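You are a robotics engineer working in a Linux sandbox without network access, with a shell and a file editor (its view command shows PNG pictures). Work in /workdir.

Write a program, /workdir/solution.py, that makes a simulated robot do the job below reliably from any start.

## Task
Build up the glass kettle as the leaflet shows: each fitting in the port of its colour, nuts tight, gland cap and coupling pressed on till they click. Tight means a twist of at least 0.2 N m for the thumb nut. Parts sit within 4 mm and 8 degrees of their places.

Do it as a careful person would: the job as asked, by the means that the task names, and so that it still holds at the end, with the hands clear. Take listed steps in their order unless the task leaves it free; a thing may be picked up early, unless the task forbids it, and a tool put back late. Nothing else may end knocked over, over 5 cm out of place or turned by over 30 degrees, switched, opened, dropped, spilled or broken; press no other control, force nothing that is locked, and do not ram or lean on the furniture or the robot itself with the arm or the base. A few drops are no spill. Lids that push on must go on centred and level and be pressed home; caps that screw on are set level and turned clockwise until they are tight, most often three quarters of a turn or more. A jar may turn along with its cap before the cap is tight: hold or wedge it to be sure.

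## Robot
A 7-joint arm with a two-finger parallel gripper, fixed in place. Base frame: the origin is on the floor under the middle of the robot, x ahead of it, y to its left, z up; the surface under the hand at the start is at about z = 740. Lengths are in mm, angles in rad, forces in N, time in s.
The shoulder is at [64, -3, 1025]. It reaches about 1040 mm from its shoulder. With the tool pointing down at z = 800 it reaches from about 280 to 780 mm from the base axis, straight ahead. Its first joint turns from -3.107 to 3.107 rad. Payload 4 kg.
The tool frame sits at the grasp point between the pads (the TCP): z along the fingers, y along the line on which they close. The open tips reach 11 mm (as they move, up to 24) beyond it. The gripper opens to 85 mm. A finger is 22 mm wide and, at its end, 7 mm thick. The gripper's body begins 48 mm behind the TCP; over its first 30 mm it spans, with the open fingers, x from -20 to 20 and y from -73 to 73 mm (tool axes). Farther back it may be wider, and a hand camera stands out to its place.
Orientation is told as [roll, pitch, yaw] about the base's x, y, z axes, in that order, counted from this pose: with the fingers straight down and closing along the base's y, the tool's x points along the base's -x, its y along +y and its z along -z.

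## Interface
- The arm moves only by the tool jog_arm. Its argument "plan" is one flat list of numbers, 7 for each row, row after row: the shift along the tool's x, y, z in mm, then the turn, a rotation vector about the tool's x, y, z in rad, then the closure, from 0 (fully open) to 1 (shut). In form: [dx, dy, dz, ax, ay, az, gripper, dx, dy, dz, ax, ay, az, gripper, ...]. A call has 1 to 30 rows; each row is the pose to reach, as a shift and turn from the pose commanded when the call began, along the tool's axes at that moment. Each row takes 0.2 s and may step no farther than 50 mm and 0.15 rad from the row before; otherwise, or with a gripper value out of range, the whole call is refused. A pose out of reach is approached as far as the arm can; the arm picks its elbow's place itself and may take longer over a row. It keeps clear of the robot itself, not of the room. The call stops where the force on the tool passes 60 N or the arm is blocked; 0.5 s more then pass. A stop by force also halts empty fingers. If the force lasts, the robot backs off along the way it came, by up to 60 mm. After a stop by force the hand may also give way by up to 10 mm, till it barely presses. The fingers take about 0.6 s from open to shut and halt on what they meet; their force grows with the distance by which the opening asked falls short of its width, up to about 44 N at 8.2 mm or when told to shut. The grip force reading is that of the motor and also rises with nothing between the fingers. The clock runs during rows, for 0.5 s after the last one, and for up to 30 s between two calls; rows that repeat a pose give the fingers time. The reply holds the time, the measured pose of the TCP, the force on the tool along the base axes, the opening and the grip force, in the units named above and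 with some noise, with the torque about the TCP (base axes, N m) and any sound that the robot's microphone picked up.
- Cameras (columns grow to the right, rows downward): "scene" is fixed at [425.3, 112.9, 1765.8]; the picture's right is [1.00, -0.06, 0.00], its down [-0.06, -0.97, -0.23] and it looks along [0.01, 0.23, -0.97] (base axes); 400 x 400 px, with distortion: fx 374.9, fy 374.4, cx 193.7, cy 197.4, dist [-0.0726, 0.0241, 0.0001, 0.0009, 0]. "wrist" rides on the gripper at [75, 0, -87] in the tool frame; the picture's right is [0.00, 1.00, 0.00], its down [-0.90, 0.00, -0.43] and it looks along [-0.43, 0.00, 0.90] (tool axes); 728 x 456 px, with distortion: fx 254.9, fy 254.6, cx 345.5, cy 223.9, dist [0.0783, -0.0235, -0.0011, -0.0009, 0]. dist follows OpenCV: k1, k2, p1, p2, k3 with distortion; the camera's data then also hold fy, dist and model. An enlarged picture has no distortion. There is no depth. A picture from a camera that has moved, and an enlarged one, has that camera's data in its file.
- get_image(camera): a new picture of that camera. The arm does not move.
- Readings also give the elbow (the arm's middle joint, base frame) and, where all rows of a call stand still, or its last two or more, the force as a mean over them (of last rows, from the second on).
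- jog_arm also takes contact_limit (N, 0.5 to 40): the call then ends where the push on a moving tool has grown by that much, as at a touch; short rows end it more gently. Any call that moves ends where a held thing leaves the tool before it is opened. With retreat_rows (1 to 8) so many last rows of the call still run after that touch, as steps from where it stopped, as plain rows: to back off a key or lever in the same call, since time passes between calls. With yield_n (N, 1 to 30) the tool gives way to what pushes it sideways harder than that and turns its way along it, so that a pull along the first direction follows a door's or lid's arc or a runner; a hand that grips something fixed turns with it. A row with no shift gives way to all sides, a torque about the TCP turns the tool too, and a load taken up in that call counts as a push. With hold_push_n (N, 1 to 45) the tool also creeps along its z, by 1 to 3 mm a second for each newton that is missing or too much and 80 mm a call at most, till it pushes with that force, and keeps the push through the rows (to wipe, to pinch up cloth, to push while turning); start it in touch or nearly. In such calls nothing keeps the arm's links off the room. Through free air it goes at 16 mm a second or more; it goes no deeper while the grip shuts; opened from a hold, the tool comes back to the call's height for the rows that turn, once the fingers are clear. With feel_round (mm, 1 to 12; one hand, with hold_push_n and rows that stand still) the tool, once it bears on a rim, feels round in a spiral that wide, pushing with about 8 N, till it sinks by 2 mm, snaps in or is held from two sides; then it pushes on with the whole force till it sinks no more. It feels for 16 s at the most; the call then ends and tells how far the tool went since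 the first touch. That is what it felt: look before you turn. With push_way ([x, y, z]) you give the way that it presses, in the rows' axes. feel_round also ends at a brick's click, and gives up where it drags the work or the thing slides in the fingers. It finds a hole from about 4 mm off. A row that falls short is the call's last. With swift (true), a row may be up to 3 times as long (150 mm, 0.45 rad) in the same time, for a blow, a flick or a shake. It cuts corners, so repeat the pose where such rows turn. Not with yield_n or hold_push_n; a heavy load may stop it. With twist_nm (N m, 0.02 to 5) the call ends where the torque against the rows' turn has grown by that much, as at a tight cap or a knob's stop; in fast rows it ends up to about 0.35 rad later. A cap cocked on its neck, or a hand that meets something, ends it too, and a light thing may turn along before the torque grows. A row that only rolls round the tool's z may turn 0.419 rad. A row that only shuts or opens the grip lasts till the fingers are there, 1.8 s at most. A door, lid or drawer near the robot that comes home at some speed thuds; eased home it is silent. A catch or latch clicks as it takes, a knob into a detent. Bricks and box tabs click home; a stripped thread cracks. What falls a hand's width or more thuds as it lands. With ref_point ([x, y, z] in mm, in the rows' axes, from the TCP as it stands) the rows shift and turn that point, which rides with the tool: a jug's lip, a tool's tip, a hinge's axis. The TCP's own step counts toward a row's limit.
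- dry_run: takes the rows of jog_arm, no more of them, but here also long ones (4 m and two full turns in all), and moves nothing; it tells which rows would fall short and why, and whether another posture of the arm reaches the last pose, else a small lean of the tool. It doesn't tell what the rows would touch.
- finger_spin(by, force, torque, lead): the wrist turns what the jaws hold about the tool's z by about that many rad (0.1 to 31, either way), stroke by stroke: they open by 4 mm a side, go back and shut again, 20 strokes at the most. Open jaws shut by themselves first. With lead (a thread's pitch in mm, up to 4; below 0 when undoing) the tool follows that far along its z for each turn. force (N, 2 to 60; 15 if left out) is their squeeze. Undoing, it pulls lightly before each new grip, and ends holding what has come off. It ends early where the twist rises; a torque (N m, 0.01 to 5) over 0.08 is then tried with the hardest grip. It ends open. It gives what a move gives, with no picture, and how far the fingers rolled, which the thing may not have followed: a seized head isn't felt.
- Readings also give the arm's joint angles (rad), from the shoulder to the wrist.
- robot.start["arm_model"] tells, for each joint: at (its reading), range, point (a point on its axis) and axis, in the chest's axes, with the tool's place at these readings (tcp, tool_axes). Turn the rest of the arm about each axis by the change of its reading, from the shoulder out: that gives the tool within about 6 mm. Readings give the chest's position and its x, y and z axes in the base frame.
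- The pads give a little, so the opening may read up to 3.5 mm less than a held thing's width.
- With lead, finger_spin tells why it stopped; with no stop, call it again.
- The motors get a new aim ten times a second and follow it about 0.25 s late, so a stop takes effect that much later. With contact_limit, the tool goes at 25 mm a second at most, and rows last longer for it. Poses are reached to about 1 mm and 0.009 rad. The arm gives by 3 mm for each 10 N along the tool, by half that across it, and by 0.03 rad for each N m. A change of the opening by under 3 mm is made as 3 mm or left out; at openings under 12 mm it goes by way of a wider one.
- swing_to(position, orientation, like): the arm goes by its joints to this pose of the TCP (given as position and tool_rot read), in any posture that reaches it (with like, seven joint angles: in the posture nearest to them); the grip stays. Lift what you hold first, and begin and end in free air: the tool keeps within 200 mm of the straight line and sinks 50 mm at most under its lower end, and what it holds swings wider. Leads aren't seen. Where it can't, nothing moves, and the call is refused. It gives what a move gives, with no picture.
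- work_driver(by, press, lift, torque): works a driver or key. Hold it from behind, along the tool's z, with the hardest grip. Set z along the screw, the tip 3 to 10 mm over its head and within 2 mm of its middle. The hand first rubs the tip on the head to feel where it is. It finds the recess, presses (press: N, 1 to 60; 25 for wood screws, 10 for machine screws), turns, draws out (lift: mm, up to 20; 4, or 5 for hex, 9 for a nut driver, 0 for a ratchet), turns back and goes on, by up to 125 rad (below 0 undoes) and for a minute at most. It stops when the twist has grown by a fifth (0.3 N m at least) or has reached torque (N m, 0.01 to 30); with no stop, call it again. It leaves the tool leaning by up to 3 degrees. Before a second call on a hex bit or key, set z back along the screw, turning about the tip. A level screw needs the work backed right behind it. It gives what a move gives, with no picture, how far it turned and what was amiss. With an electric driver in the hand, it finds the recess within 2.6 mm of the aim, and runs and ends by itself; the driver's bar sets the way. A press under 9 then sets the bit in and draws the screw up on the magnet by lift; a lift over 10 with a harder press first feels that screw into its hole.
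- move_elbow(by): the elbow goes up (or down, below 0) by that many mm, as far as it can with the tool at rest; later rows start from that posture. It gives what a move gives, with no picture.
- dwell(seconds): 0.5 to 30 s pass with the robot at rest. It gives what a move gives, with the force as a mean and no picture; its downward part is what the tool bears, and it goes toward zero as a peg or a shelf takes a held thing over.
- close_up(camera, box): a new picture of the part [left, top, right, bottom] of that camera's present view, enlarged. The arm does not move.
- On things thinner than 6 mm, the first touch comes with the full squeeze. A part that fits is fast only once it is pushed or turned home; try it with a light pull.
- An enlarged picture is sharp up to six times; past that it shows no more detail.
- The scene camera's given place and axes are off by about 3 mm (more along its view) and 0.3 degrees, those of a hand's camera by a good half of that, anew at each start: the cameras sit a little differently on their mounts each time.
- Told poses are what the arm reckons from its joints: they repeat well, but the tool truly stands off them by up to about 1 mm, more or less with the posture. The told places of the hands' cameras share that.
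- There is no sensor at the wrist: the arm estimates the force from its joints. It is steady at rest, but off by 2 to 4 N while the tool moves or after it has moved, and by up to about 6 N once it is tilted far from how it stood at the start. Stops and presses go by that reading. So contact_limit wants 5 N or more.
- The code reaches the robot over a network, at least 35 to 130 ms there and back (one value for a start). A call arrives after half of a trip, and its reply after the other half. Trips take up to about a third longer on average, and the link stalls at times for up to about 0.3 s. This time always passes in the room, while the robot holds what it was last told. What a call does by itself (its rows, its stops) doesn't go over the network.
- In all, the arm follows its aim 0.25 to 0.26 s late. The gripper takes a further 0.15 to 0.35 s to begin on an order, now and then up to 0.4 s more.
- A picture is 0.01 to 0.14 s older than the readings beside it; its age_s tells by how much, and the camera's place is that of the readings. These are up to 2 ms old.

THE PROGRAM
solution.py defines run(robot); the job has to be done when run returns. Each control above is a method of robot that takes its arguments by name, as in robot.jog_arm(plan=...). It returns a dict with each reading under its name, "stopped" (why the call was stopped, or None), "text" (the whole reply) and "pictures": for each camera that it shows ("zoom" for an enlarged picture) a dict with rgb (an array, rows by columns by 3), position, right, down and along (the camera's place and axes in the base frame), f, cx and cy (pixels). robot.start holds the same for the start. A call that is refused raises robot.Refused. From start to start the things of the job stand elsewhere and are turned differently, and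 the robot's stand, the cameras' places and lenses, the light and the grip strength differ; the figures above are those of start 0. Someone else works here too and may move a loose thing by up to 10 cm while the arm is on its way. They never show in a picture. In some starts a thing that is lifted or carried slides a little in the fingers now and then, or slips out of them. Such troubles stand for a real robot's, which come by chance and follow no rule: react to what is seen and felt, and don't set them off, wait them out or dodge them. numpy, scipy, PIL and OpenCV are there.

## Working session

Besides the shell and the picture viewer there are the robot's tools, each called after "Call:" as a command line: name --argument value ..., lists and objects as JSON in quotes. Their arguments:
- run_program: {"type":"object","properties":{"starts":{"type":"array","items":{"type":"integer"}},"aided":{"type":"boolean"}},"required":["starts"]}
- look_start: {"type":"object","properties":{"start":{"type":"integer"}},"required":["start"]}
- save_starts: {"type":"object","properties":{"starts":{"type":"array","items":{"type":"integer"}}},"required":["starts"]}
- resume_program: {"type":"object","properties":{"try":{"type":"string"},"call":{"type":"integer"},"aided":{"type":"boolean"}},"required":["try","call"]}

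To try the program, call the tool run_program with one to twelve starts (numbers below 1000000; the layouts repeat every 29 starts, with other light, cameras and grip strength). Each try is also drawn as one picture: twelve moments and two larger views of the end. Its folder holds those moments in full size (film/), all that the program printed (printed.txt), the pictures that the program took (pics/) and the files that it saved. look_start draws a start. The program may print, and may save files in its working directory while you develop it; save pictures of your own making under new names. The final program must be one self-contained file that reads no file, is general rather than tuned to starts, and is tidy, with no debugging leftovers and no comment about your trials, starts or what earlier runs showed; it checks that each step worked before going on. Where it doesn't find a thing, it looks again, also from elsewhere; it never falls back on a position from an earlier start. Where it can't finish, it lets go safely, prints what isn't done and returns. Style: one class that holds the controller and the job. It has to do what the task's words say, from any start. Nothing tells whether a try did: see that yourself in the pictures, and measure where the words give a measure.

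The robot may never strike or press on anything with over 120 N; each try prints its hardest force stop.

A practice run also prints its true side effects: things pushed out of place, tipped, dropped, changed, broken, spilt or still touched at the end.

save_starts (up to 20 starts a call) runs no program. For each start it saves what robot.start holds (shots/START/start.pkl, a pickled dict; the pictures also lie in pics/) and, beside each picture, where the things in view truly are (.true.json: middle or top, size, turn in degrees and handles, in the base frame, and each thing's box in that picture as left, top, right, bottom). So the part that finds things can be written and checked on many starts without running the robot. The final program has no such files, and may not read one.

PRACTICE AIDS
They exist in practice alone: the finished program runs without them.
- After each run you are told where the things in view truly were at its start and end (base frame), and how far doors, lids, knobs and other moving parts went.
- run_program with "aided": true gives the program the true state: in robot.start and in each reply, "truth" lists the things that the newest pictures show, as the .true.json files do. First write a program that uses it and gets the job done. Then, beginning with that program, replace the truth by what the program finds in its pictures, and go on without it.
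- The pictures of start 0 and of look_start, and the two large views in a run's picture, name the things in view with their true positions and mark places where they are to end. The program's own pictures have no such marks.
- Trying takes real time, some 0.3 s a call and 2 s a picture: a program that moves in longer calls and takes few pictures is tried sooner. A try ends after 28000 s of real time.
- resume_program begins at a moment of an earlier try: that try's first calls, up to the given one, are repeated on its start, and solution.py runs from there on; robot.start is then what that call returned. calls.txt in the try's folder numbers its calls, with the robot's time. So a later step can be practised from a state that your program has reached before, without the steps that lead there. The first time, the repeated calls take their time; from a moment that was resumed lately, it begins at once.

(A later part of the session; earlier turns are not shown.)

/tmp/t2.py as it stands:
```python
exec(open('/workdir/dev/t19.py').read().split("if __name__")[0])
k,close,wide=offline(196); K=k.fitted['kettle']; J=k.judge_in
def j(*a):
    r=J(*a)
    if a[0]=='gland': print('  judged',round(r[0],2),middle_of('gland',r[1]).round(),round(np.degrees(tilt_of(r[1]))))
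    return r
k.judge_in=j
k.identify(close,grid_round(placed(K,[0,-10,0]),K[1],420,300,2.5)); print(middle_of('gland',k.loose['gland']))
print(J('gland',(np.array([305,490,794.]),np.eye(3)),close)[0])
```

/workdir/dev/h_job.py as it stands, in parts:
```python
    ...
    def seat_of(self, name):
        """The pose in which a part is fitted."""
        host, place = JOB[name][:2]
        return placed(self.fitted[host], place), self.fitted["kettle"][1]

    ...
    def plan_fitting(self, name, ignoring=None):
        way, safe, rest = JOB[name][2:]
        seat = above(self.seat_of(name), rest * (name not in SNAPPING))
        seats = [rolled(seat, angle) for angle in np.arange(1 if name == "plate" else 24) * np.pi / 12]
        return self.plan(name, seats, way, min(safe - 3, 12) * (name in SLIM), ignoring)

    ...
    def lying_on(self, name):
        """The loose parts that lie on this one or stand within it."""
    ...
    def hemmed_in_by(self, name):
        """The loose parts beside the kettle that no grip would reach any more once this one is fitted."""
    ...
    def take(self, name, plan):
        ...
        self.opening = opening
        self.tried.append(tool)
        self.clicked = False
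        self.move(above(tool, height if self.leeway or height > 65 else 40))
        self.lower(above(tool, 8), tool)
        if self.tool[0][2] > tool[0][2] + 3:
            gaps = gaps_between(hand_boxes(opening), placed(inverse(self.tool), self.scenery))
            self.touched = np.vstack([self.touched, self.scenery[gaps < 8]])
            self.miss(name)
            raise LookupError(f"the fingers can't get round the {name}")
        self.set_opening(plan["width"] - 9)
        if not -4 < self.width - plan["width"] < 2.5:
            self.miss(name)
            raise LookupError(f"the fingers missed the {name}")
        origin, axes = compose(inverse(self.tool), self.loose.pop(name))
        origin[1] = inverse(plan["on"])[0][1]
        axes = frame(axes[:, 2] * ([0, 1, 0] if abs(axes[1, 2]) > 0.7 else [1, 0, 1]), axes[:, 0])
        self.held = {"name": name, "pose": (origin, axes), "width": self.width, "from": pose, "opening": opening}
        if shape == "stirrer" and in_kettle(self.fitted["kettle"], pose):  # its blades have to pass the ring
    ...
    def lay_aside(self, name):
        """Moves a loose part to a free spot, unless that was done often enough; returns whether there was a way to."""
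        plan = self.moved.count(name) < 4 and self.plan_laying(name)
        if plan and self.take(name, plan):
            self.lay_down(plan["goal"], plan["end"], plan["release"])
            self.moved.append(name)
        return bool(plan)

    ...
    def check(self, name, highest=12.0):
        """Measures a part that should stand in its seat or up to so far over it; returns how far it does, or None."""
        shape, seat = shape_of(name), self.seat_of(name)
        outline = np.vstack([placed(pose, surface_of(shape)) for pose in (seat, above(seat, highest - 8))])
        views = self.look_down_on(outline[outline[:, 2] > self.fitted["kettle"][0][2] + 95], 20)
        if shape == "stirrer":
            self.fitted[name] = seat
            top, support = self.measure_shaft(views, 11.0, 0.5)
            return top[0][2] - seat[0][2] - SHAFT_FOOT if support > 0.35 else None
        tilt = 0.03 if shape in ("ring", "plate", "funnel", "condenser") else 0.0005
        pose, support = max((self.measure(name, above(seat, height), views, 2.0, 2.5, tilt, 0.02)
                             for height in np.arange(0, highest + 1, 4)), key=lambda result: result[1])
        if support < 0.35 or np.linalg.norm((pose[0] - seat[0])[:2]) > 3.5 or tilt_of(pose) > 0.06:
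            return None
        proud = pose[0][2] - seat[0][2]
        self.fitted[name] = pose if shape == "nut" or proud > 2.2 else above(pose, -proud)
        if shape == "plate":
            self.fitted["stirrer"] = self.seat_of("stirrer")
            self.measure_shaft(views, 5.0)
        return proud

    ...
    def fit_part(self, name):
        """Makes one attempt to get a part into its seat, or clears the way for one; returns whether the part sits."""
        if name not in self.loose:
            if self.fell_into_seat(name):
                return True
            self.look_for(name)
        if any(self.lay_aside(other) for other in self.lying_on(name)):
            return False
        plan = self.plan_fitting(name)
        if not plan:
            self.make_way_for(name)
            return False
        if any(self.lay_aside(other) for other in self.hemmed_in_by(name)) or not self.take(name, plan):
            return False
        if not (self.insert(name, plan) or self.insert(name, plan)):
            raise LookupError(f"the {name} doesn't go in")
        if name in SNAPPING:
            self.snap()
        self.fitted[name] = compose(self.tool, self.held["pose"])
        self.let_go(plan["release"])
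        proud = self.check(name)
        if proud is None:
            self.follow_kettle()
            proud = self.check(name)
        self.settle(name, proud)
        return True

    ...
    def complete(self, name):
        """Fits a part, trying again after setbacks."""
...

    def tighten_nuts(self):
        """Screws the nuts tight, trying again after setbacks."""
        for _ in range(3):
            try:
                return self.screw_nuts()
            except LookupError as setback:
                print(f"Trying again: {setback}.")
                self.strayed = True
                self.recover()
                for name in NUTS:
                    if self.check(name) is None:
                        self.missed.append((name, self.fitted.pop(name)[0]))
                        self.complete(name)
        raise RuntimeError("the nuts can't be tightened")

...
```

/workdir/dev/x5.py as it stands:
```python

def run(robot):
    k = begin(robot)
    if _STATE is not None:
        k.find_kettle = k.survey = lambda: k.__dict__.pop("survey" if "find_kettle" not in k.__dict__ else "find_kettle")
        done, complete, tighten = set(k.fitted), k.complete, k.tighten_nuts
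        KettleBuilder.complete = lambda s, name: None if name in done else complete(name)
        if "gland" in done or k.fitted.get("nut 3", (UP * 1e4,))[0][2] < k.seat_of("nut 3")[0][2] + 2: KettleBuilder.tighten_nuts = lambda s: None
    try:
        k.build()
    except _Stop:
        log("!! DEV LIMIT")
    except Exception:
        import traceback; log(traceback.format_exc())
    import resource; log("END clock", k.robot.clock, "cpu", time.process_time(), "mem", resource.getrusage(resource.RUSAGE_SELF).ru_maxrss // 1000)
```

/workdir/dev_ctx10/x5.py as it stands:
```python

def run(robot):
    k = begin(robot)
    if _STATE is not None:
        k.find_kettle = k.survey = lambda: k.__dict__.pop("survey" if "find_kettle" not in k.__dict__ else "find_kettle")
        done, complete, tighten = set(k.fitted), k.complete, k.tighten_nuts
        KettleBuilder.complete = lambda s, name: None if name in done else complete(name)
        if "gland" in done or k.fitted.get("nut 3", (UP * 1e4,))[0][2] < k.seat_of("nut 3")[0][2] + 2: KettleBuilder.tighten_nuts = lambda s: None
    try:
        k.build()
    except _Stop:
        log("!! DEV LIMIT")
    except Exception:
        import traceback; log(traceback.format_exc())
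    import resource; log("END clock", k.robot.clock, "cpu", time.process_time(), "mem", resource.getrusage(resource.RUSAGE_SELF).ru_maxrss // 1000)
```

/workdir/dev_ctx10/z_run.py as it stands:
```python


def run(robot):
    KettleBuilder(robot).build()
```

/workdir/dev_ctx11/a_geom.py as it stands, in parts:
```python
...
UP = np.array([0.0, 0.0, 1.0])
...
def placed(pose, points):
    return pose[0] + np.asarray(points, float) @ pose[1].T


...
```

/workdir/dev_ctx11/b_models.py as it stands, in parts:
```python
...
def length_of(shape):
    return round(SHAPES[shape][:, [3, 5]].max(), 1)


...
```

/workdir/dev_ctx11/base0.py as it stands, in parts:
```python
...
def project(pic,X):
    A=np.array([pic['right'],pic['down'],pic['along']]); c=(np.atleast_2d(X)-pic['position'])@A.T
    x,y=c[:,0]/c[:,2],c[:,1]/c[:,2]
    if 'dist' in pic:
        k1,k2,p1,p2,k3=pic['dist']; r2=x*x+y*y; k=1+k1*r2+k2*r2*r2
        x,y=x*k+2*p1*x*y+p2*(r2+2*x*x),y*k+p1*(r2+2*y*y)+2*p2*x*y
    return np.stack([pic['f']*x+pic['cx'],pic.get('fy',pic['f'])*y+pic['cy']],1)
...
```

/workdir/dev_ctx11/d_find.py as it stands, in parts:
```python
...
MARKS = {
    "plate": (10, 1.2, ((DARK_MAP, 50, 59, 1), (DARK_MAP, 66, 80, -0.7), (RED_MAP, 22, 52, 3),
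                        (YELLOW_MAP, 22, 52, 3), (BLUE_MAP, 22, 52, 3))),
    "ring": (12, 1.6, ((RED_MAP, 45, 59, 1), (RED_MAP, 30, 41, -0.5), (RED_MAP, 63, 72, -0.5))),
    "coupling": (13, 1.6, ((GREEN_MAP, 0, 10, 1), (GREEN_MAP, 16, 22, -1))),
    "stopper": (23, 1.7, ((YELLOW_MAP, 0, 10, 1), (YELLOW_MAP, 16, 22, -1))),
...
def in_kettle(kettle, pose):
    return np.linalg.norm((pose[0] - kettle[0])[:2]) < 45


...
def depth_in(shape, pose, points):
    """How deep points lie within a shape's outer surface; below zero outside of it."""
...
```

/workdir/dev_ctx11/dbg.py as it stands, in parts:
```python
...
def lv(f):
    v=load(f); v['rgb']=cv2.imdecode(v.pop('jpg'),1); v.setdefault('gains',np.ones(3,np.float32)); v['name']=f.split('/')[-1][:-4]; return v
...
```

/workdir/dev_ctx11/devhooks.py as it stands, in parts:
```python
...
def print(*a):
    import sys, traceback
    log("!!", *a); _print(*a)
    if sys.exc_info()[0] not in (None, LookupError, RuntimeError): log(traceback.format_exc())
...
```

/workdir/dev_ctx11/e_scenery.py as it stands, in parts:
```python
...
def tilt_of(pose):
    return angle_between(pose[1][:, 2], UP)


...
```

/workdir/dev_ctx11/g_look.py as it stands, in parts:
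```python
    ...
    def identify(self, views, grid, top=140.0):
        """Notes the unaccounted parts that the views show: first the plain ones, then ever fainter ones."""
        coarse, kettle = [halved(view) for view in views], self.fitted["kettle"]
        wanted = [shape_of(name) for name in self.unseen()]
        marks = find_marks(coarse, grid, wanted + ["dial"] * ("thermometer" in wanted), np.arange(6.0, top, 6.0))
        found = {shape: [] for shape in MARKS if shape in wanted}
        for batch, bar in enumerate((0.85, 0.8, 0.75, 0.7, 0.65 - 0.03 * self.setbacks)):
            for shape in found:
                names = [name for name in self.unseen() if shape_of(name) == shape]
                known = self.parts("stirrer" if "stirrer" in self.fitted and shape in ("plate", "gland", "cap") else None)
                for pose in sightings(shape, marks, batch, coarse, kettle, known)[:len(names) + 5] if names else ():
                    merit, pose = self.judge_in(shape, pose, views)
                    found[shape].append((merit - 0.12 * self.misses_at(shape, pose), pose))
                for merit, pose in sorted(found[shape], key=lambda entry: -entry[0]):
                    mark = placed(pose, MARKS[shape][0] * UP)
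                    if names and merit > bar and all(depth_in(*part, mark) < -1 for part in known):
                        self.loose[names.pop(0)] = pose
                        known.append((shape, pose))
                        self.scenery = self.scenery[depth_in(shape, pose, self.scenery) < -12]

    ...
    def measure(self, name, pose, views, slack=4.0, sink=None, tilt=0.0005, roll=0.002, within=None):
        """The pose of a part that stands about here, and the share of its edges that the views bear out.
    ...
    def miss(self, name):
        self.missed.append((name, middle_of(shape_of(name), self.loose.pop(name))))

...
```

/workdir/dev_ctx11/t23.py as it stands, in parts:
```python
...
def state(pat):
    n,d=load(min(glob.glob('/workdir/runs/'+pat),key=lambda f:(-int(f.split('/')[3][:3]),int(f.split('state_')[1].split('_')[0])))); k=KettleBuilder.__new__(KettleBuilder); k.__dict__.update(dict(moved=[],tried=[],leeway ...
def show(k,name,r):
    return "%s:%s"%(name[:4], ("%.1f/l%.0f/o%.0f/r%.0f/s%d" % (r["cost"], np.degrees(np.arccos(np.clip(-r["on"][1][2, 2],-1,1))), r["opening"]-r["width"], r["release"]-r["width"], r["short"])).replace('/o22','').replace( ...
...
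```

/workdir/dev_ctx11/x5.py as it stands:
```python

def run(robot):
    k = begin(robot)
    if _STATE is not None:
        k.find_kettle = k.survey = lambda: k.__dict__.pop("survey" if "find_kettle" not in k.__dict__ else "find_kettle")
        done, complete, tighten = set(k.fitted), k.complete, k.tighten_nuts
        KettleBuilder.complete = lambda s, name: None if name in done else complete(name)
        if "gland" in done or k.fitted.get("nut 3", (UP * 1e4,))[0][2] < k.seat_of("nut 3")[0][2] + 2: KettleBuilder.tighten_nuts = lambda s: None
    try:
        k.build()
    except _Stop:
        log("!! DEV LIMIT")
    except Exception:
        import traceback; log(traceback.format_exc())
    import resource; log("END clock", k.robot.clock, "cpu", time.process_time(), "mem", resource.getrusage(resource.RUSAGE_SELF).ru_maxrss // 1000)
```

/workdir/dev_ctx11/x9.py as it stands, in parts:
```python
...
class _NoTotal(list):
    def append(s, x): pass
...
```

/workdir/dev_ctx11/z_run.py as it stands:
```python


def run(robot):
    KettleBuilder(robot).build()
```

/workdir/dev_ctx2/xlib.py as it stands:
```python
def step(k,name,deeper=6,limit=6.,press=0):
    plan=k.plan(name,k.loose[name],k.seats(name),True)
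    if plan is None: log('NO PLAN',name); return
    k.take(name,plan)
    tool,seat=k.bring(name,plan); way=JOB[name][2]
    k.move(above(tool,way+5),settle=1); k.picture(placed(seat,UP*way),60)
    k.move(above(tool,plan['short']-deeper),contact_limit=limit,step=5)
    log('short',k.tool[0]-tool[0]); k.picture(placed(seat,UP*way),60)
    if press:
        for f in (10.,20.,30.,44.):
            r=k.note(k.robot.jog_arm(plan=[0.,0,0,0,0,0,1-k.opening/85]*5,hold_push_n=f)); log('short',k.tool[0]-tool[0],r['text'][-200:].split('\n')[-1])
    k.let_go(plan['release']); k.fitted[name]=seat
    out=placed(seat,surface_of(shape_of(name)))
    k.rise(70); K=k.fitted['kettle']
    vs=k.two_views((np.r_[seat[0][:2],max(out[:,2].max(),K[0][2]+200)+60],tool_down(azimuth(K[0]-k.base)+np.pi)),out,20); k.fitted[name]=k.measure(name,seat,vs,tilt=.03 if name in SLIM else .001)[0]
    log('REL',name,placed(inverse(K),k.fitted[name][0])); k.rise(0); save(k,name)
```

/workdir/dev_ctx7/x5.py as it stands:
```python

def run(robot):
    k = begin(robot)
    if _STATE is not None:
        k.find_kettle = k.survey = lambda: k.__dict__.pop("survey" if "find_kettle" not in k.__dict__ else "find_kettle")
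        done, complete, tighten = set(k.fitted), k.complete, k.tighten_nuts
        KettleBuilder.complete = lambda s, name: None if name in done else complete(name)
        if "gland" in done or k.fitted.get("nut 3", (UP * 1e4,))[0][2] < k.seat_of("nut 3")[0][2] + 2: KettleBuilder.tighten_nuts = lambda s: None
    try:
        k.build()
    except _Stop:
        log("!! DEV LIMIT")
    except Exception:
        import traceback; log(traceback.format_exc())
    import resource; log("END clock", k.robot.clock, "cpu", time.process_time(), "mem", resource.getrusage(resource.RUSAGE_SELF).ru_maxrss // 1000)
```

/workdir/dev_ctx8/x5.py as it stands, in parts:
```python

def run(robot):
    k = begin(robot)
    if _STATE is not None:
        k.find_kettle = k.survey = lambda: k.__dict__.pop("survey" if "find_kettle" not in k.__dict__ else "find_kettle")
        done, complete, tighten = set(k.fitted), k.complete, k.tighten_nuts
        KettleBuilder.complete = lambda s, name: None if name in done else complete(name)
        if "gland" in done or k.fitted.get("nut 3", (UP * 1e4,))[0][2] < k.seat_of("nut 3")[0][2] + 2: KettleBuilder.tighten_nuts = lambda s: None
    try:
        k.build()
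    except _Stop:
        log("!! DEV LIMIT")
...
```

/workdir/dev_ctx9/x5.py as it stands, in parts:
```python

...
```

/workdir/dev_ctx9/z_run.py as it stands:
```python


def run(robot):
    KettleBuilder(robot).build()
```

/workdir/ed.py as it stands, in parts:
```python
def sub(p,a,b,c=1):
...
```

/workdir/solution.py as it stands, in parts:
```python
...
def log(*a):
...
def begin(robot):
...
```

```bash
cd /workdir && python3 - <<'E'
exec(open('/workdir/ed.py').read())
sub('h','''        if support < 0.35 or np.linalg.norm((pose[0] - seat[0])[:2]) > 3.5 or tilt_of(pose) > 0.06:
''','''        askew = tilt_of(pose) > (0.025 if shape in ("ring", "plate") else 0.06)
        if support < 0.35 or askew or np.linalg.norm((pose[0] - seat[0])[:2]) > 3.5:
''')
sub('h','''        if any(self.lay_aside(other) for other in self.lying_on(name)):
            return False
''','''        if any(self.lay_aside(other) for other in self.lying_on(name)):
            return False
        if name == "plate":  # it will hide the ring
            if in_kettle(self.fitted["kettle"], self.loose[name]) and self.lay_aside(name):
                return False
            self.refit("ring")
''')
sub('h','''    def tighten_nuts(self):''','''    def refit(self, name):
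        """Fits a part again if it has left its seat."""
        if self.check(name) is None:
            self.loose[name] = self.fitted.pop(name)
            self.complete(name)

    def tighten_nuts(self):''')
sub('h','''                    if self.check(name) is None:
                        self.missed.append((name, self.fitted.pop(name)[0]))
                        self.complete(name)
''','''                    self.refit(name)
''')
E
cat > /tmp/t3.py <<'E'
exec(open('/workdir/dev/t23.py').read().split("if __name__")[0])
for s in (184,183,195,196):
    k=state(f'036_start{s}/state_*stirrer.pkl'); k.loose['ring']=(k.fitted.pop('ring')[0]+[5,4,2],k.fitted['kettle'][1])
    print(k.lying_on('ring'), show(k,'ring',k.plan_fitting('ring')), k.hemmed_in_by('ring'))
E
python3 /tmp/t3.py; sed -n 95,180p dev/d_find.py
```

```text
[] ring:3.0/l45 []
[] ring:2.9/l45 []
[] ring:2.9/l45 []
[] ring:2.9/l45 []
            for sign, among in ((1, gap == 0), (-1, (gap > 2.5) & (gap < 7))):
                among = np.flatnonzero(among & (material[nearest] == kind))
                among = among[np.linspace(0, len(among) - 1, min(len(among), int(100 * shares[kind]))).astype(int)]
                all_points[k, used:used + len(among)] = points[among]
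                all_weights[k, used:used + len(among)] = sign * shares[kind] * LOOKS[kind] / max(len(among), 1)
                used += len(among)
    return np.float32(all_points), np.float32(all_weights / 255)


def likeness(shape, feet, axes, views):
    """How much the views look like the shape standing on these feet along these axes."""
    points, weights = templates_of(shape)
    total = 0
    for view in views:
        toward = unit(view["eye"] - feet - axes * length_of(shape) / 2)
        nearest = np.round(np.arccos(np.clip((toward * axes).sum(1), -1, 1)) / TEMPLATE_ANGLES[1]).astype(int)
        samples = feet[:, None] + points[nearest] @ frame(axes, toward + 1e-6).transpose(0, 2, 1)
        maps = colour_maps(view)
        pixels = np.clip(project(view, samples)[0].round().astype(int), 0, np.array(maps.shape[1::-1]) - 1)
        total = total + np.einsum("nkc,nkc->n", maps[pixels[..., 1], pixels[..., 0]], weights[nearest])
    return total / len(views)


def resemblance(shape, pose, view, others):
    """How well one view bears out a shape's edges and colours, allowing for the error of the camera's place."""
    pose, support = fit(shape, pose, [view], [1, 1, 1, 0.003, 0.003, 0.003], reach=1.5, finest=0.5, others=others)
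    return support + likeness(shape, pose[0][None], pose[1][None, :, 2], [view])[0]


def lowest_point(shape, feet, axes):
    """Heights above the table of the lowest points of a shape."""
    radii, heights = SHAPES[shape][:, [2, 4]].ravel(), SHAPES[shape][:, [3, 5]].ravel()
    if shape == "stirrer":
        radii = np.minimum(radii, 21.0)  # it rests on two of its blades
    rise = axes[..., 2:]
    return feet[..., 2] - TABLE_Z + (heights * rise - radii * np.sqrt(np.maximum(1 - rise ** 2, 0))).min(-1)


def match_at(shape, mark, views, stance):
    """How much the views look like a shape with its mark near a point, at best, and at what pose.

    stance is 1 for upright, -1 for upside down and 0 for lying or leaning.
    """
    random = np.random.default_rng(0)
    height, length = MARKS[shape][0], length_of(shape)
    if stance:
        axes = np.tile(stance * UP, (40, 1))
        marks = mark + random.normal(0, 1, axes.shape) * [2, 2, 6]
    else:
        level = heading(np.linspace(0, 2 * np.pi, int(length), endpoint=False))
        level[:, 2] = resting_pose(shape, mark, 0.0, 0)[1][2, 2]
        axes = unit(np.vstack([level + rise * UP for rise in (-0.1, 0.0, 0.1)] + [sphere(int(3 * length))]))
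        axes = axes[np.abs(axes[:, 2]) < (0.95 if length > 80 else 0.35)]
        marks = mark + 0 * axes
        afloat = lowest_point(shape, marks - axes * height, axes) - 3
        marks[:, 2] -= np.clip(afloat, -15, 15) * (np.abs(axes[:, 2]) < 0.3) * (afloat < 45)
    shifts = {"condenser": (-26, -13, 0, 13, 26), "stirrer": (-14, 0, 14), "gland": (0, 18)}.get(shape, (0,))
    marks, axes = np.vstack([marks + shift * axes for shift in shifts]), np.tile(axes, (len(shifts), 1))
    for scatter in (3.5, 2.5, 1.5, 1.0, 0.0):
        feet = marks - axes * height
        lowest = lowest_point(shape, feet, axes)
        scores = (likeness(shape, feet, axes, views) + 0.02 * np.minimum(lowest + 2, 0)
                  - 0.003 * np.clip(lowest - 2, 0, 10 if stance > 0 else 40))
        order = np.argsort(-scores)
        best = np.r_[order[:5], order[5:][np.abs(axes[order[5:], 2]) < 0.3][:4]]
        if not scatter:
            return scores[best[0]], (feet[best[0]], frame(axes[best[0]]))
        parents = np.repeat(best, 12)
        tilt = random.normal(0, scatter / max(length / 2, 40), (len(parents), 3)) * (stance == 0)
        marks = np.vstack([marks[best], marks[parents] + random.normal(0, scatter, (len(parents), 3))])
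        axes = np.vstack([axes[best], unit(axes[parents] + tilt)])


def plate_at(centre, views):
    """The pose of the head plate near a point, turned as its coloured ports tell."""
    grid = grid_round(centre, np.eye(3), 52, 52, 2.0)
    maps = sum(level_maps(view, grid, centre[2] - TABLE_Z + 12) for view in views)
    rows, columns = np.indices(maps.shape[:2]) - 26
    places = (columns + 1j * rows) * (np.hypot(rows, columns) < 26)
    spin = sum((maps[..., colour] * places).sum() * (port[0] - 1j * port[1]) for colour, port in PORTS.items())
    return centre - 10 * UP, turn(UP * np.angle(spin))


def in_kettle(kettle, pose):
    return np.linalg.norm((pose[0] - kettle[0])[:2]) < 45
```

```bash
cd /workdir && python3 - <<'E'
exec(open('/workdir/ed.py').read())
sub('g','''                    mark = placed(pose, MARKS[shape][0] * UP)
                    if names and merit > bar and all(depth_in(*part, mark) < -1 for part in known):
''','''                    core = placed(pose, np.outer((MARKS[shape][0], length_of(shape) / 2), UP))
                    if names and merit > bar and all(depth_in(*part, core).max() < -1 for part in known):
''')
sub('h','''            self.miss(name)
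            raise LookupError(f"there is no way to take the {name}")
''','''            for doubted in [name] + neighbours:
                self.miss(doubted)
            raise LookupError(f"there is no way to take the {name}")
''')
E
python3 /tmp/t2.py; ls runs/*/tour.pkl | wc -l; grep -n "def tour" -A8 dev/dbg.py
```

```text
  judged 1.01 [305. 489. 818.] 0
  judged 1.07 [305. 325. 771.] 0
  judged 0.7 [305. 325. 780.] 179
  judged 0.41 [526. 579. 752.] 90
  judged 0.42 [679. 128. 770.] 73
  judged 0.3 [181. 581. 775.] 0
[305.402 489.489 817.628]
1.0081010800597179
69
40:def tour(s):
41-    run=glob.glob(f'/workdir/runs/*_start{s}/tour.pkl')[-1][:-9]; K,mount,ns,base=load(run+'/tour.pkl')
42-    close=[lv(f'{run}/v{n:03d}.pkl') for n in ns]; wide=[lv(f'{run}/v{n+1:03d}.pkl') for n in ns]
43-    for v,n in zip(close,ns): v['n']=n
44-    return K,close,wide,base
```

```bash
cd /workdir && diff -r dev_ctx11 dev | grep -v "^Only" | head -70; (OMP_NUM_THREADS=1 timeout 550 python3 dev/t19.py 147 186 103 153 183 > /tmp/a.txt 2>&1 &); OMP_NUM_THREADS=1 timeout 550 python3 dev/t19.py 196 104 146 194 195 > /tmp/b.txt 2>&1; sleep 10; cat /tmp/a.txt /tmp/b.txt
```

```text
diff -r dev_ctx11/g_look.py dev/g_look.py
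81,82c81,82
<                     mark = placed(pose, MARKS[shape][0] * UP)
<                     if names and merit > bar and all(depth_in(*part, mark) < -1 for part in known):
---
>                     core = placed(pose, np.outer((MARKS[shape][0], length_of(shape) / 2), UP))
>                     if names and merit > bar and all(depth_in(*part, core).max() < -1 for part in known):
diff -r dev_ctx11/h_job.py dev/h_job.py
52a53
>         berth = 6 * UP * (name == "stirrer" and way > 0)  # the ring lies loose under the hand
64c65
<                 endings[key] = self.ending(grip, [rolled(goal, key[1]) for goal in goals], way, drop, points)
---
>                 endings[key] = self.ending(grip, [rolled(goal, key[1]) for goal in goals], way, drop, points + berth)
254c255,256
<             self.miss(name)
---
>             for doubted in [name] + neighbours:
>                 self.miss(doubted)
357c359,360
<         if support < 0.35 or np.linalg.norm((pose[0] - seat[0])[:2]) > 3.5 or tilt_of(pose) > 0.06:
---
>         askew = tilt_of(pose) > (0.025 if shape in ("ring", "plate") else 0.06)
>         if support < 0.35 or askew or np.linalg.norm((pose[0] - seat[0])[:2]) > 3.5:
395a399,402
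>         if name == "plate":  # it will hide the ring
>             if in_kettle(self.fitted["kettle"], self.loose[name]) and self.lay_aside(name):
>                 return False
>             self.refit("ring")
486a494,499
>     def refit(self, name):
>         """Fits a part again if it has left its seat."""
>         if self.check(name) is None:
>             self.loose[name] = self.fitted.pop(name)
>             self.complete(name)
> 
497,499c510
<                     if self.check(name) is None:
<                         self.missed.append((name, self.fitted.pop(name)[0]))
<                         self.complete(name)
---
>                     self.refit(name)
2 plat 1.00|.18 ring 1.15| coup 1.13| stop 1.00|.64~ nozz .95|.61~ funn 1.03| pock 1.01| stir .99|.78 !!nut 1.18,1.12|.70~ cond 1.06|.58~ cap 1.15|.83~ glan .96|.61 ther 1.12|.66 cpu 71
12 plat .97|.17 ring 1.16| coup 1.12| stop 1.00|.65~ nozz .91|.56~ funn .96| pock 1.03| stir 1.01|.55 nut 1.22,1.22,1.13|.73~ cond .83|.53 cap 1.00|.58 glan .92|.55 ther .90|.48 cpu 60
16 plat .99|.16 ring 1.15| coup 1.09| stop 1.00|.64~ nozz .99|.61~ funn .99| pock .88| stir 1.04|.59 nut 1.24,1.23,1.23|.71~ cond .96|.61~ cap .92|.56~ glan .99|.55 ther .97|.54 cpu 56
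8 plat 1.05|.18 ring 1.15| coup 1.12| stop 1.01|.66~ nozz .97|.62~ funn .97| pock .97|.67~ stir 1.14|.65 nut 1.26,1.23,1.13|.74~ cond .97|.49~ cap 1.18|.73~ glan .99|.52 ther .79|.61 cpu 64
22 plat 1.06| ring 1.00| coup 1.14| stop 1.01|.65~ nozz .97|.63~ funn .97| pock .93| stir 1.10| nut 1.22,1.19,1.14|.69~ cond .96|.47~ cap 1.16|.54~ glan 1.01|1.07 ther .94|.58 cpu 55
17 plat 1.01| ring 1.01| coup .97|.47~ stop 1.00|.64~ nozz .95|.63~ funn .97|.77 pock 1.00| stir 1.12| nut 1.21,1.20,1.19|.68~ cond 1.27| cap 1.04|.81~ glan .93|.93 ther .94|.43 cpu 55
1 plat 1.02|.19 ring 1.17| coup 1.12| stop 1.01|.65~ nozz .97|.63~ funn 1.00|.72 pock 1.05| stir 1.08|.70 nut 1.22,1.21,1.20|.70~ cond .91|.42~ cap 1.07|.77~ glan 1.00|.51 ther 1.00|.62 cpu 57
20 plat 1.01|.16 ring 1.16| coup 1.11|.50~ stop 1.00|.63~ nozz .96|.62~ funn 1.03| pock .99| stir 1.13| nut 1.24,1.14,1.11|.73~ cond .87|.52~ cap 1.01|.71~ glan .91|.44 ther .91|.60 cpu 53
21 plat 1.06|.17 ring 1.16| coup 1.10| stop 1.00|.63~ nozz .96|.61~ funn 1.05| pock .96| stir 1.08| nut 1.21,1.17,1.16|.72~ cond .94|.54~ cap 1.16|.61~ glan .99|.50 ther 1.04|.51 cpu 56
```

```bash
cd /workdir && cat /tmp/a.txt | tail -1 | cut -c1-200; cat build.py; OMP_NUM_THREADS=1 timeout 500 python3 dev/mock.py 184 196 2>&1 | tail -12; ls runs/036_start184/state_*; sed -n 186,192p runs/036_start184/calls.txt | cut -c1-150
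```

```text
9 plat 1.01| ring 1.01| coup .95| stop 1.01|.66~ nozz .98|.62~ funn 1.07| pock 1.03| stir 1.13| nut 1.20,1.12,1.09|.74~ cond 1.06|.53~ cap 1.13|.70~ glan 1.01|.51 ther .99|.65 cpu 53
import glob,sys,base64,zlib
# usage: build.py [exp.py [state.pkl]]  -> solution.py ; without argument the final program
parts=[open(f).read() for f in sorted(glob.glob('/workdir/dev/[a-h]_*.py'))]
if len(sys.argv)>1:
    state=base64.b64encode(zlib.compress(open(sys.argv[2],'rb').read())) if len(sys.argv)>2 else None
    parts+=['\n\n_STATE=%r\n'%state,open('/workdir/dev/devhooks.py').read(),open('/workdir/dev/xlib.py').read(),open(sys.argv[1]).read()]
else: parts+=[open('/workdir/dev/z_run.py').read()]
open('/workdir/solution.py','w').write(''.join(parts))
   lay aside nut 3 False
The kettle is built up.
184 calls 381 time 579 least room 0.7 ('funnel', array([ 514., -119., 1035.])) cpu 89
runs/036_start184/state_109_survey.pkl
runs/036_start184/state_139_ring.pkl
runs/036_start184/state_190_stirrer.pkl
runs/036_start184/state_224_plate.pkl
runs/036_start184/state_253_nut1.pkl
runs/036_start184/state_282_nut2.pkl
runs/036_start184/state_314_nut3.pkl
186 257.4 s jog_arm
187 257.5 s close_up
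188 259.2 s jog_arm
189 259.3 s close_up
190 263.1 s jog_arm
191 265.2 s swing_to
192 266.2 s jog_arm
```

```bash
cd /workdir && cat dev/mock.py | head -80; OMP_NUM_THREADS=1 timeout 300 python3 dev/mock.py 196 2>&1 | tail -12; python3 build.py dev/x5.py runs/036_start184/state_190_stirrer.pkl && python3 -c "import ast;ast.parse(open('solution.py').read())" && echo built
```

```text
# logic smoke test: fake kinematic robot + perfect vision, from a survey state.  usage: mock.py START [...]
exec(open('/workdir/dev/t23.py').read().split("if __name__")[0])
import traceback,warnings; warnings.simplefilter('ignore')
def where(): return '>'.join(f.name for f in traceback.extract_stack()[2:-2] if f.name not in ('tr','t','follow','jog','move','complete'))
class Fake:
    class Refused(Exception): pass
    def __init__(s,k): s.k=k; s.tool=k.tool; s.q=k.joints; s.w=85.; s.t=0; s.n=0; s.least=99; s.worst=None
    def reply(s,stopped=None,**kw):
        s.n+=1
        return dict({'position':s.tool[0],'tool_rot':Rotation.from_matrix(s.tool[1]@TOOL_DOWN).as_euler('xyz'),'joint angles':s.q,'width':s.w,'contact_force':[0,0,0],'ft_torque':[0,0,0],'stopped':stopped},**kw)
    def jog_arm(s,plan,**o):
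        rows=np.reshape(plan,(-1,7)); assert 1<=len(rows)<=30; ref=s.tool; last=np.zeros(6); s.t+=.2*len(rows)+.6
        for r in rows:
            assert np.linalg.norm(r[:3]-last[:3])<=50.01 and np.linalg.norm(turn_of(turn(r[3:6])@turn(last[3:]).T))<=(.42 if abs(r[3:5]).max()<1e-9 else .151),(r,last); last=r[:6]
            t=compose(ref,(r[:3],turn(r[3:6]))); q,m=s.k.solve(t[0][None],t[1][None],s.q[None])
            if m[0]<-.5: print('   unreachable',t[0],s.q.round(2),where(),list(s.k.fitted)[-1]); return s.reply('fell short')
            if ((q[0]<s.k.limits[:,0])|(q[0]>s.k.limits[:,1])).any(): print('   limit',q[0].round(2),where(),list(s.k.fitted)[-1])
            s.tool,s.q=t,q[0]
            if s.k.travelling:
                room=s.k.room_at(t,s.k.surfaces())
                if room<s.least: s.least,s.worst=room,(s.k.held and s.k.held['name'],t[0].round())
        s.w=85*(1-rows[-1,6])
        if s.k.gripping: s.w=max(s.w,s.k.gripping)
        if s.k.held: s.w=s.k.held['width']
        return s.reply('twist' if 'twist_nm' in o and o['twist_nm']<.4 and False else None,heard='snap' if 'hold_push_n' in o else None)
    def swing_to(s,position,orientation,like):
        s.tool=(np.array(position),Rotation.from_euler('xyz',orientation).as_matrix()@TOOL_DOWN); s.q=np.array(like); s.t+=3; return s.reply()
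def mock(k):
    k.robot=Fake(k); k.gripping=0; k.travelling=False
    k.picture=lambda *a,**kw: dict(k.camera_at(k.tool))
    k.measure=lambda name,pose,*a,**kw:(pose,.8)
    k.judge=lambda name,pose,views:(1.,pose)
    k.measure_held=lambda:None
    k.find_kettle=k.survey=lambda:None
    take,travel=k.take,k.travel
    def t(name,plan):
        k.gripping=plan['width']; r=take(name,plan); k.gripping=0; return r
    def tr(tool):
        k.travelling=True; r=travel(tool); k.travelling=False; return r
    k.take,k.travel=t,tr
    hem=k.hemmed_in_by
    def h(name):
        t0=time.process_time(); r=hem(name)
        if r: print('   hemmed by',name,r,'cpu %.0f'%(time.process_time()-t0))
        return r
    k.hemmed_in_by=h
    la=k.lay_aside
    def l(name):
        r=la(name); print('   lay aside',name,r); return r
    k.lay_aside=l
    k.tighten_nuts=lambda:k.fitted.update({n:k.seat_of(n) for n in NUTS})
    return k
if __name__=='__main__':
  KettleBuilder(type('R',(),{'start':load('/workdir/shots/0/start.pkl')})).obstacles()
  for s in sys.argv[1:]:
    k=mock(state(f'*_start{s}/state_*survey.pkl')); t0=time.process_time(); k.build()
    print(s,'calls',k.robot.n,'time %.0f'%k.robot.t,'least room %.1f'%k.robot.least,k.robot.worst,'cpu %.0f'%(time.process_time()-t0),flush=True)
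built
```

Call:
resume_program --try "036_start184" --call 190

```text
start 184: the program ran to its end; ended at 1485 s after 677 calls; force stops 0; side effects: none; picture: runs/037_start184/film.png
truly, at the start (base frame, mm): paddle stirrer middle [606.0, 67.0, 764.0], turned 116.0 degrees; seal ring middle [385.0, -250.0, 746.0], turned -172.0 degrees; head plate middle [326.0, 58.0, 762.0], turned 178.0 degrees; stirrer gland middle [462.0, 181.0, 817.0], turned -90.0 degrees; thermometer pocket middle [497.0, 79.0, 749.0], turned 177.0 degrees; stem thermometer middle [670.0, 167.0, 750.0], turned -114.0 degrees; dropping funnel middle [583.0, -233.0, 757.0], turned -98.0 degrees; funnel stopper middle [320.0, -331.0, 779.0], turned -90.0 degrees; coil condenser middle [324.0, -118.0, 803.0], turned -128.0 degrees; vacuum nozzle middle [440.0, -331.0, 788.0], turned -90.0 degrees; gland cap middle [288.0, -149.0, 747.0], turned 143.0 degrees; stirrer coupling middle [265.0, -88.0, 751.0], turned -139.0 degrees; thumb nut middle [669.0, -127.0, 748.0], turned -59.0 degrees; thumb nut middle [602.0, -366.0, 748.0], turned 74.0 degrees; thumb nut middle [492.0, -367.0, 748.0], turned -107.0 degrees; blue plug middle [332.0, -445.0, 747.0], turned -83.0 degrees
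truly, at the end (base frame, mm): head plate middle [513.0, -74.0, 874.0], turned -90.0 degrees; stirrer gland middle [502.0, -74.0, 897.0], turned 173.0 degrees; thermometer pocket middle [465.0, -74.0, 852.0], turned 3.0 degrees; stem thermometer middle [465.0, -74.0, 867.0], turned 135.0 degrees; dropping funnel middle [520.0, -106.0, 908.0], turned 165.0 degrees; funnel stopper middle [520.0, -106.0, 974.0], turned -113.0 degrees; coil condenser middle [523.0, -45.0, 919.0], turned 45.0 degrees; vacuum nozzle middle [521.0, -42.0, 992.0], turned -89.0 degrees; gland cap middle [502.0, -74.0, 919.0], turned 156.0 degrees; stirrer coupling middle [502.0, -74.0, 943.0], turned 59.0 degrees; thumb nut middle [574.0, -74.0, 871.0], turned -89.0 degrees; thumb nut middle [466.0, -12.0, 871.0], turned -30.0 degrees; thumb nut middle [466.0, -137.0, 871.0], turned 141.0 degrees; glass kettle middle [502.0, -74.0, 810.0], turned -90.0 degrees
The kettle is built up.
```

```bash
cd /workdir && grep -E "^(!!|==|CHECK|INSERT|PLAN|SCREW|END)|MEASURE.* ring" runs/037_start184/log.txt | cut -c1-150 | head -48; python3 build.py dev/x5.py && python3 -c "import ast;ast.parse(open('solution.py').read())" && echo built; rm -rf runs/03[0-7]*/pics
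```

```text
MEASURE 194 ring d [-0.22  1.07  0.04] tilt 0.3 rel [ -1.07  -0.22 100.04] tiltabs 0.3 support 0.95 
MEASURE 194 ring d [-0.22  1.07 -3.95] tilt 0.3 rel [ -1.07  -0.22 100.05] tiltabs 0.3 support 0.95 
MEASURE 194 ring d [-1.44  0.87 -3.27] tilt 7.0 rel [ -0.88  -1.44 104.73] tiltabs 6.9 support 0.55 
MEASURE 194 ring d [-1.22  0.85 -6.48] tilt 6.4 rel [ -0.85  -1.21 105.52] tiltabs 6.3 support 0.52 
CHECK ring 0.05
PLAN plate cost 1.30 on [-3.62 -0.16 53.51] lean 15 pickz -0.97 open 49 rel 49 short 0 cpu 1.6 
PLAN pocket cost 1.75 on [ 1.7  14.05 76.  ] lean 90 pickz -1.00 open 46 rel 46 short 0 cpu 1.1 
INSERT plate True [ 0.44  0.59 -0.02]
CHECK plate -0.47
== state 225 plate
PLAN nut 1 cost 0.70 on [ 0.    0.   27.57] lean 0 pickz -1.00 open 47 rel 47 short 0 cpu 1.0 
PLAN pocket cost 1.80 on [ 1.7  14.05 76.  ] lean 90 pickz -1.00 open 46 rel 46 short 0 cpu 0.9 
INSERT nut 1 True [-0.44  0.81  8.29]
CHECK nut 1 7.72
== state 254 nut 1
PLAN nut 2 cost 0.70 on [ 0.    0.   27.57] lean 0 pickz -1.00 open 47 rel 47 short 0 cpu 0.9 
PLAN pocket cost 1.80 on [ 1.7  14.05 76.  ] lean 90 pickz -1.00 open 46 rel 46 short 0 cpu 1.0 
INSERT nut 2 True [-0.79  0.56  6.84]
CHECK nut 2 7.27
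== state 283 nut 2
PLAN nut 3 None cpu 4.6 
PLAN nut 3 None cpu 4.6 
PLAN nut 3 None cpu 4.7 
PLAN nut 3 None cpu 4.8 
PLAN nut 3 None cpu 0.0 
PLAN nut 3 None cpu 4.5 
PLAN nut 3 cost 2.40 on [ 0.01 -7.   28.57] lean 0 pickz -1.00 open 33 rel 47 short 0 cpu 3.9 leeway 3
PLAN pocket cost 1.81 on [ 1.7  14.05 76.  ] lean 90 pickz -1.00 open 46 rel 46 short 0 cpu 0.9 leeway 3
INSERT nut 3 True [-0.82  1.11  7.28]
CHECK nut 3 7.38
== state 317 nut 3
SCREW nut 1 (np.float64(35.780833457979675), 0.5) False
SCREW nut 2 (np.float64(33.53581776391788), 0.5) False
SCREW nut 3 (np.float64(34.08370044222029), 0.5) False
SCREW nut 1 (16.0, 0.3) True
SCREW nut 2 (16.0, 0.3) True
SCREW nut 3 (16.0, 0.3) True
SCREW nut 1 (4.0, 0.3) True
SCREW nut 2 (4.0, 0.3) True
SCREW nut 3 (4.0, 0.3) True
CHECK nut 1 0.09
CHECK nut 2 -0.13
CHECK nut 3 -1.01
== state 554 tight
PLAN gland cost 0.88 on [ 0.    0.   48.53] lean 0 pickz -1.00 open 48 rel 48 short 0 cpu 1.6 
PLAN pocket cost 1.80 on [ 1.7  14.05 76.  ] lean 90 pickz -1.00 open 46 rel 46 short 0 cpu 1.0 
INSERT gland True [ 0.25  0.16 -0.36]
CHECK gland 0.39
built
```

```bash
cd /workdir && ls runs/036_start184/v1[5-9]*.pkl runs/036_start184/v2[0-2]*.pkl | xargs -n1 basename | tr '\n' ' '; echo; cat > /tmp/t4.py <<'E'
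exec(open('/workdir/dev/t23.py').read().split("if __name__")[0])
k=state('036_start184/state_*stirrer.pkl'); seat=k.seat_of('ring')
for f in sorted(glob.glob('/workdir/runs/036_start184/v*.pkl')):
    n=int(f[-7:-4])
    if 135<n<216:
        v=lv(f); px,d=project(v,seat[0][None]); 
        if not (0<px[0,0]<v['rgb'].shape[1] and 0<px[0,1]<v['rgb'].shape[0]): continue
        p,s=k.measure('ring',seat,[v],5.0,1.5,0.03,0.02); print(n,(p[0]-seat[0]).round(1),'%.1f %.2f'%(np.degrees(tilt_of(p)),s))
E
python3 /tmp/t4.py; W=175 ./C 036_start184 174 222 | grep -v MEASURE | cut -c1-175
```

```text
v159.pkl v161.pkl v163.pkl v167.pkl v174.pkl v188.pkl v190.pkl v194.pkl v196.pkl v205.pkl v206.pkl v208.pkl v222.pkl v224.pkl v228.pkl 
137 [ 0.2  0.7 -0.3] 0.1 0.96
139 [-0.1  0.9 -0.4] 0.1 0.95
159 [ 0.2  1.2 -0.4] 0.1 0.96
161 [-0.2  0.7 -0.4] 0.1 0.91
163 [ 0.   0.9 -0.2] 0.2 0.87
167 [ 0.   0.9 -0.2] 0.1 0.86
188 [ 6.7 -2.1  3.2] 2.7 0.96
190 [ 6.6 -1.7  3.2] 2.7 0.96
205 [ 6.4 -2.1  4.2] 2.8 0.51
206 [ 6.4 -2.   4.1] 3.0 0.51
208 [ 6.8 -2.2  4. ] 2.8 0.36
 #175 t237 j 1 p [506.0,-61.9,969.7] f [0.9,4.3,0.0] w 9.9 49.5 
 #176 t239 j 4 CL p [505.9,-62.0,960.6] f [0.0,3.2,-0.4] w 9.9 49.9 
 #177 t240 j 4 CL p [505.9,-62.6,951.7] f [0.6,3.9,-1.5] w 9.9 49.8 
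 #178 t242 j 5 CL p [505.5,-62.5,940.8] f [2.1,3.3,0.1] w 9.9 50.0 
 #179 t245 j 14 CL p [506.0,-63.5,874.0] f [-1.0,0.6,-0.1] w 9.9 49.8 
 #180 t247 j 5 CL p [506.2,-62.4,868.8] f [4.2,2.1,-1.1] w 9.9 49.7 5: TOUCH 
 #181 t248 j 1 p [506.3,-62.3,869.6] f [2.0,0.1,-2.5] w 9.9 50.3 
 #182 t249 j 3 CL p [506.3,-62.6,868.3] f [2.0,0.1,0.8] w 9.9 50.4 3: TOUCH 
INSERT stirrer True [ 0.19 -0.53 0.81]
 #183 t250 j 1 p [508.8,-60.4,868.5] f [5.1,2.2,1.6] w 24.5 0.0 
 #184 t251 j 4 p [514.6,-28.3,878.8] f [1.7,2.8,-0.3] w 24.5 0.1 
 #185 t253 j 4 p [514.9,-29.1,1019.6] f [0.8,2.0,-2.6] w 24.5 0.0 
 #186 t256 swing 0 p [514.2,-6.6,1074.6] f [0.5,0.4,-0.6] w 24.5 0.0 
 #187 t257 j 2 p [514.2,-6.3,1075.7] f [0.2,1.0,-0.4] w 24.5 0.0 
 #189 t259 j 5 p [502.6,-75.2,1035.1] f [1.6,2.0,0.4] w 24.5 0.0 
CHECK stirrer 1.81
== state 190 stirrer
PLAN plate cost 1.30 on [-3.62 -0.16 53.51] lean 15 pickz -0.97 open 49 rel 49 short 0 cpu 1.6 
PLAN pocket cost 1.75 on [ 1.7 14.05 76. ] lean 90 pickz -1.00 open 46 rel 46 short 0 cpu 0.8 
 #191 t263 j 1 p [502.6,-75.0,1035.2] f [1.6,2.0,0.4] w 48.4 0.0 
 #192 t265 swing 0 p [327.5,138.4,933.0] f [1.2,-0.5,0.2] w 48.4 0.1 
 #193 t266 j 2 p [327.4,137.3,899.1] f [2.2,1.5,-0.2] w 48.4 0.0 
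 #195 t268 j 5 p [329.4,68.4,858.5] f [1.9,1.1,-0.6] w 48.4 0.1 
JUDGE plate [194,196] [325. 68. 762.] tilt 0 merit 0.98
JUDGE plate [196] [325. 68. 761.] tilt 0 merit 1.00
 #197 t270 j 1 p [329.1,67.8,832.9] f [2.4,3.4,1.7] w 48.4 0.0 
 #198 t272 j 7 CL p [328.5,68.9,801.4] f [2.1,-0.5,2.2] w 48.4 0.1 
 #199 t274 j 4 CL p [328.8,68.2,793.0] f [1.9,0.0,0.8] w 48.4 0.0 
 #200 t275 j 1 p [329.4,68.1,793.0] f [2.8,0.2,0.9] w 26.7 44.8 
 #201 t276 j 5 p [329.0,67.7,833.1] f [1.2,-0.1,-5.9] w 26.7 44.6 
 #202 t278 j 4 p [328.5,67.9,973.7] f [1.4,1.7,-3.4] w 26.7 44.6 
 #203 t284 swing 0 p [432.3,-74.1,1067.5] f [-1.3,2.5,-3.1] w 26.7 44.9 
 #204 t285 j 2 p [432.5,-73.3,1067.2] f [-1.4,0.6,-3.8] w 26.7 45.0 
HELD 206 plate [-0.15 -0.15 0.09] [0.3 0.05 0.03] support 0.70 cpu 12.8 was 
 #207 t299 j 5 p [502.8,-71.2,1026.7] f [0.1,-0.3,-4.7] w 26.7 43.9 
 #209 t300 j 1 p [501.3,-70.1,1011.7] f [1.9,0.7,-2.2] w 26.7 44.9 
 #210 t302 j 4 CL p [501.7,-70.8,1002.5] f [1.5,1.8,-2.9] w 26.7 44.3 
 #211 t303 j 4 CL p [501.0,-70.0,993.1] f [1.4,0.1,-2.6] w 26.7 44.6 
 #212 t305 j 4 CL p [502.6,-71.2,983.2] f [1.8,1.0,-2.6] w 26.7 44.8 
 #213 t308 j 15 CL p [501.4,-70.5,911.6] f [0.6,1.2,-3.4] w 26.7 44.6 
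 #214 t310 j 5 CL p [502.0,-70.4,909.1] f [0.7,0.7,-2.4] w 26.7 44.7 4: TOUCH 
 #215 t311 j 4 CL p [502.5,-70.5,909.3] f [0.3,0.3,-2.0] w 26.7 44.8 3: TOUCH 
 #216 t312 j 5 {push: 16.0,} p [501.7,-70.2,908.6] f [-3.9,0.9,12.7] w 26.7 44.8 
INSERT plate True [0.01 0.35 3.3 ]
 #217 t314 j 1 p [502.5,-70.6,908.7] f [1.0,-0.2,-0.7] w 48.4 0.0 
 #218 t316 j 4 p [501.3,-61.7,933.8] f [0.2,0.0,-0.8] w 48.4 0.1 
 #219 t317 j 2 p [501.5,-61.0,1004.8] f [-0.1,1.5,-0.9] w 48.4 0.1 
 #220 t321 swing 0 p [490.2,-144.3,1036.0] f [0.1,1.0,-1.4] w 48.4 0.0 
 #221 t322 j 2 p [490.2,-144.2,1035.8] f [0.1,1.0,-1.5] w 48.4 0.0 
```

```bash
cd /workdir && cat > dev/x11.py <<'E'

def run(robot):
    k = begin(robot)
    check, first = k.check, [1]
    def fake(name, *a):
        r = check(name, *a)
        if name == "ring" and first: first.pop(); return None
        return r
    k.check = fake
    try:
        k.complete("plate")
    except Exception:
        import traceback; log(traceback.format_exc())
    log("END")
E
python3 build.py dev/x11.py runs/036_start184/state_190_stirrer.pkl && python3 -c "import ast;ast.parse(open('solution.py').read())" && echo built
```

```text
built
```

Call:
resume_program --try "036_start184" --call 190

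```text
start 184: the program ran to its end; ended at 317 s after 34 calls; force stops 0; side effects: none; picture: runs/038_start184/film.png
truly, at the start (base frame, mm): paddle stirrer middle [606.0, 67.0, 764.0], turned 116.0 degrees; seal ring middle [385.0, -250.0, 746.0], turned -172.0 degrees; head plate middle [326.0, 58.0, 762.0], turned 178.0 degrees; stirrer gland middle [462.0, 181.0, 817.0], turned -90.0 degrees; thermometer pocket middle [497.0, 79.0, 749.0], turned 177.0 degrees; stem thermometer middle [670.0, 167.0, 750.0], turned -114.0 degrees; dropping funnel middle [583.0, -233.0, 757.0], turned -98.0 degrees; funnel stopper middle [320.0, -331.0, 779.0], turned -90.0 degrees; coil condenser middle [324.0, -118.0, 803.0], turned -128.0 degrees; vacuum nozzle middle [440.0, -331.0, 788.0], turned -90.0 degrees; gland cap middle [288.0, -149.0, 747.0], turned 143.0 degrees; stirrer coupling middle [265.0, -88.0, 751.0], turned -139.0 degrees; thumb nut middle [669.0, -127.0, 748.0], turned -59.0 degrees; thumb nut middle [602.0, -366.0, 748.0], turned 74.0 degrees; thumb nut middle [492.0, -367.0, 748.0], turned -107.0 degrees; blue plug middle [332.0, -445.0, 747.0], turned -83.0 degrees
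truly, at the end (base frame, mm): paddle stirrer middle [503.0, -74.0, 856.0], turned 28.0 degrees; seal ring middle [502.0, -75.0, 846.0], turned -98.0 degrees; head plate middle [326.0, 58.0, 762.0], turned 178.0 degrees; stirrer gland middle [462.0, 181.0, 817.0], turned -90.0 degrees; thermometer pocket middle [497.0, 79.0, 749.0], turned 177.0 degrees; stem thermometer middle [670.0, 167.0, 750.0], turned -114.0 degrees; dropping funnel middle [583.0, -233.0, 757.0], turned -98.0 degrees; funnel stopper middle [320.0, -331.0, 779.0], turned -90.0 degrees; coil condenser middle [324.0, -118.0, 803.0], turned -128.0 degrees; vacuum nozzle middle [440.0, -331.0, 788.0], turned -90.0 degrees; stirrer coupling middle [265.0, -88.0, 751.0], turned -139.0 degrees; thumb nut middle [669.0, -127.0, 748.0], turned -59.0 degrees; thumb nut middle [602.0, -366.0, 748.0], turned 74.0 degrees; thumb nut middle [492.0, -367.0, 748.0], turned -107.0 degrees; glass kettle middle [503.0, -75.0, 810.0], turned -90.0 degrees; leaflet middle [824.0, -75.0, 873.0], turned -90.0 degrees
```

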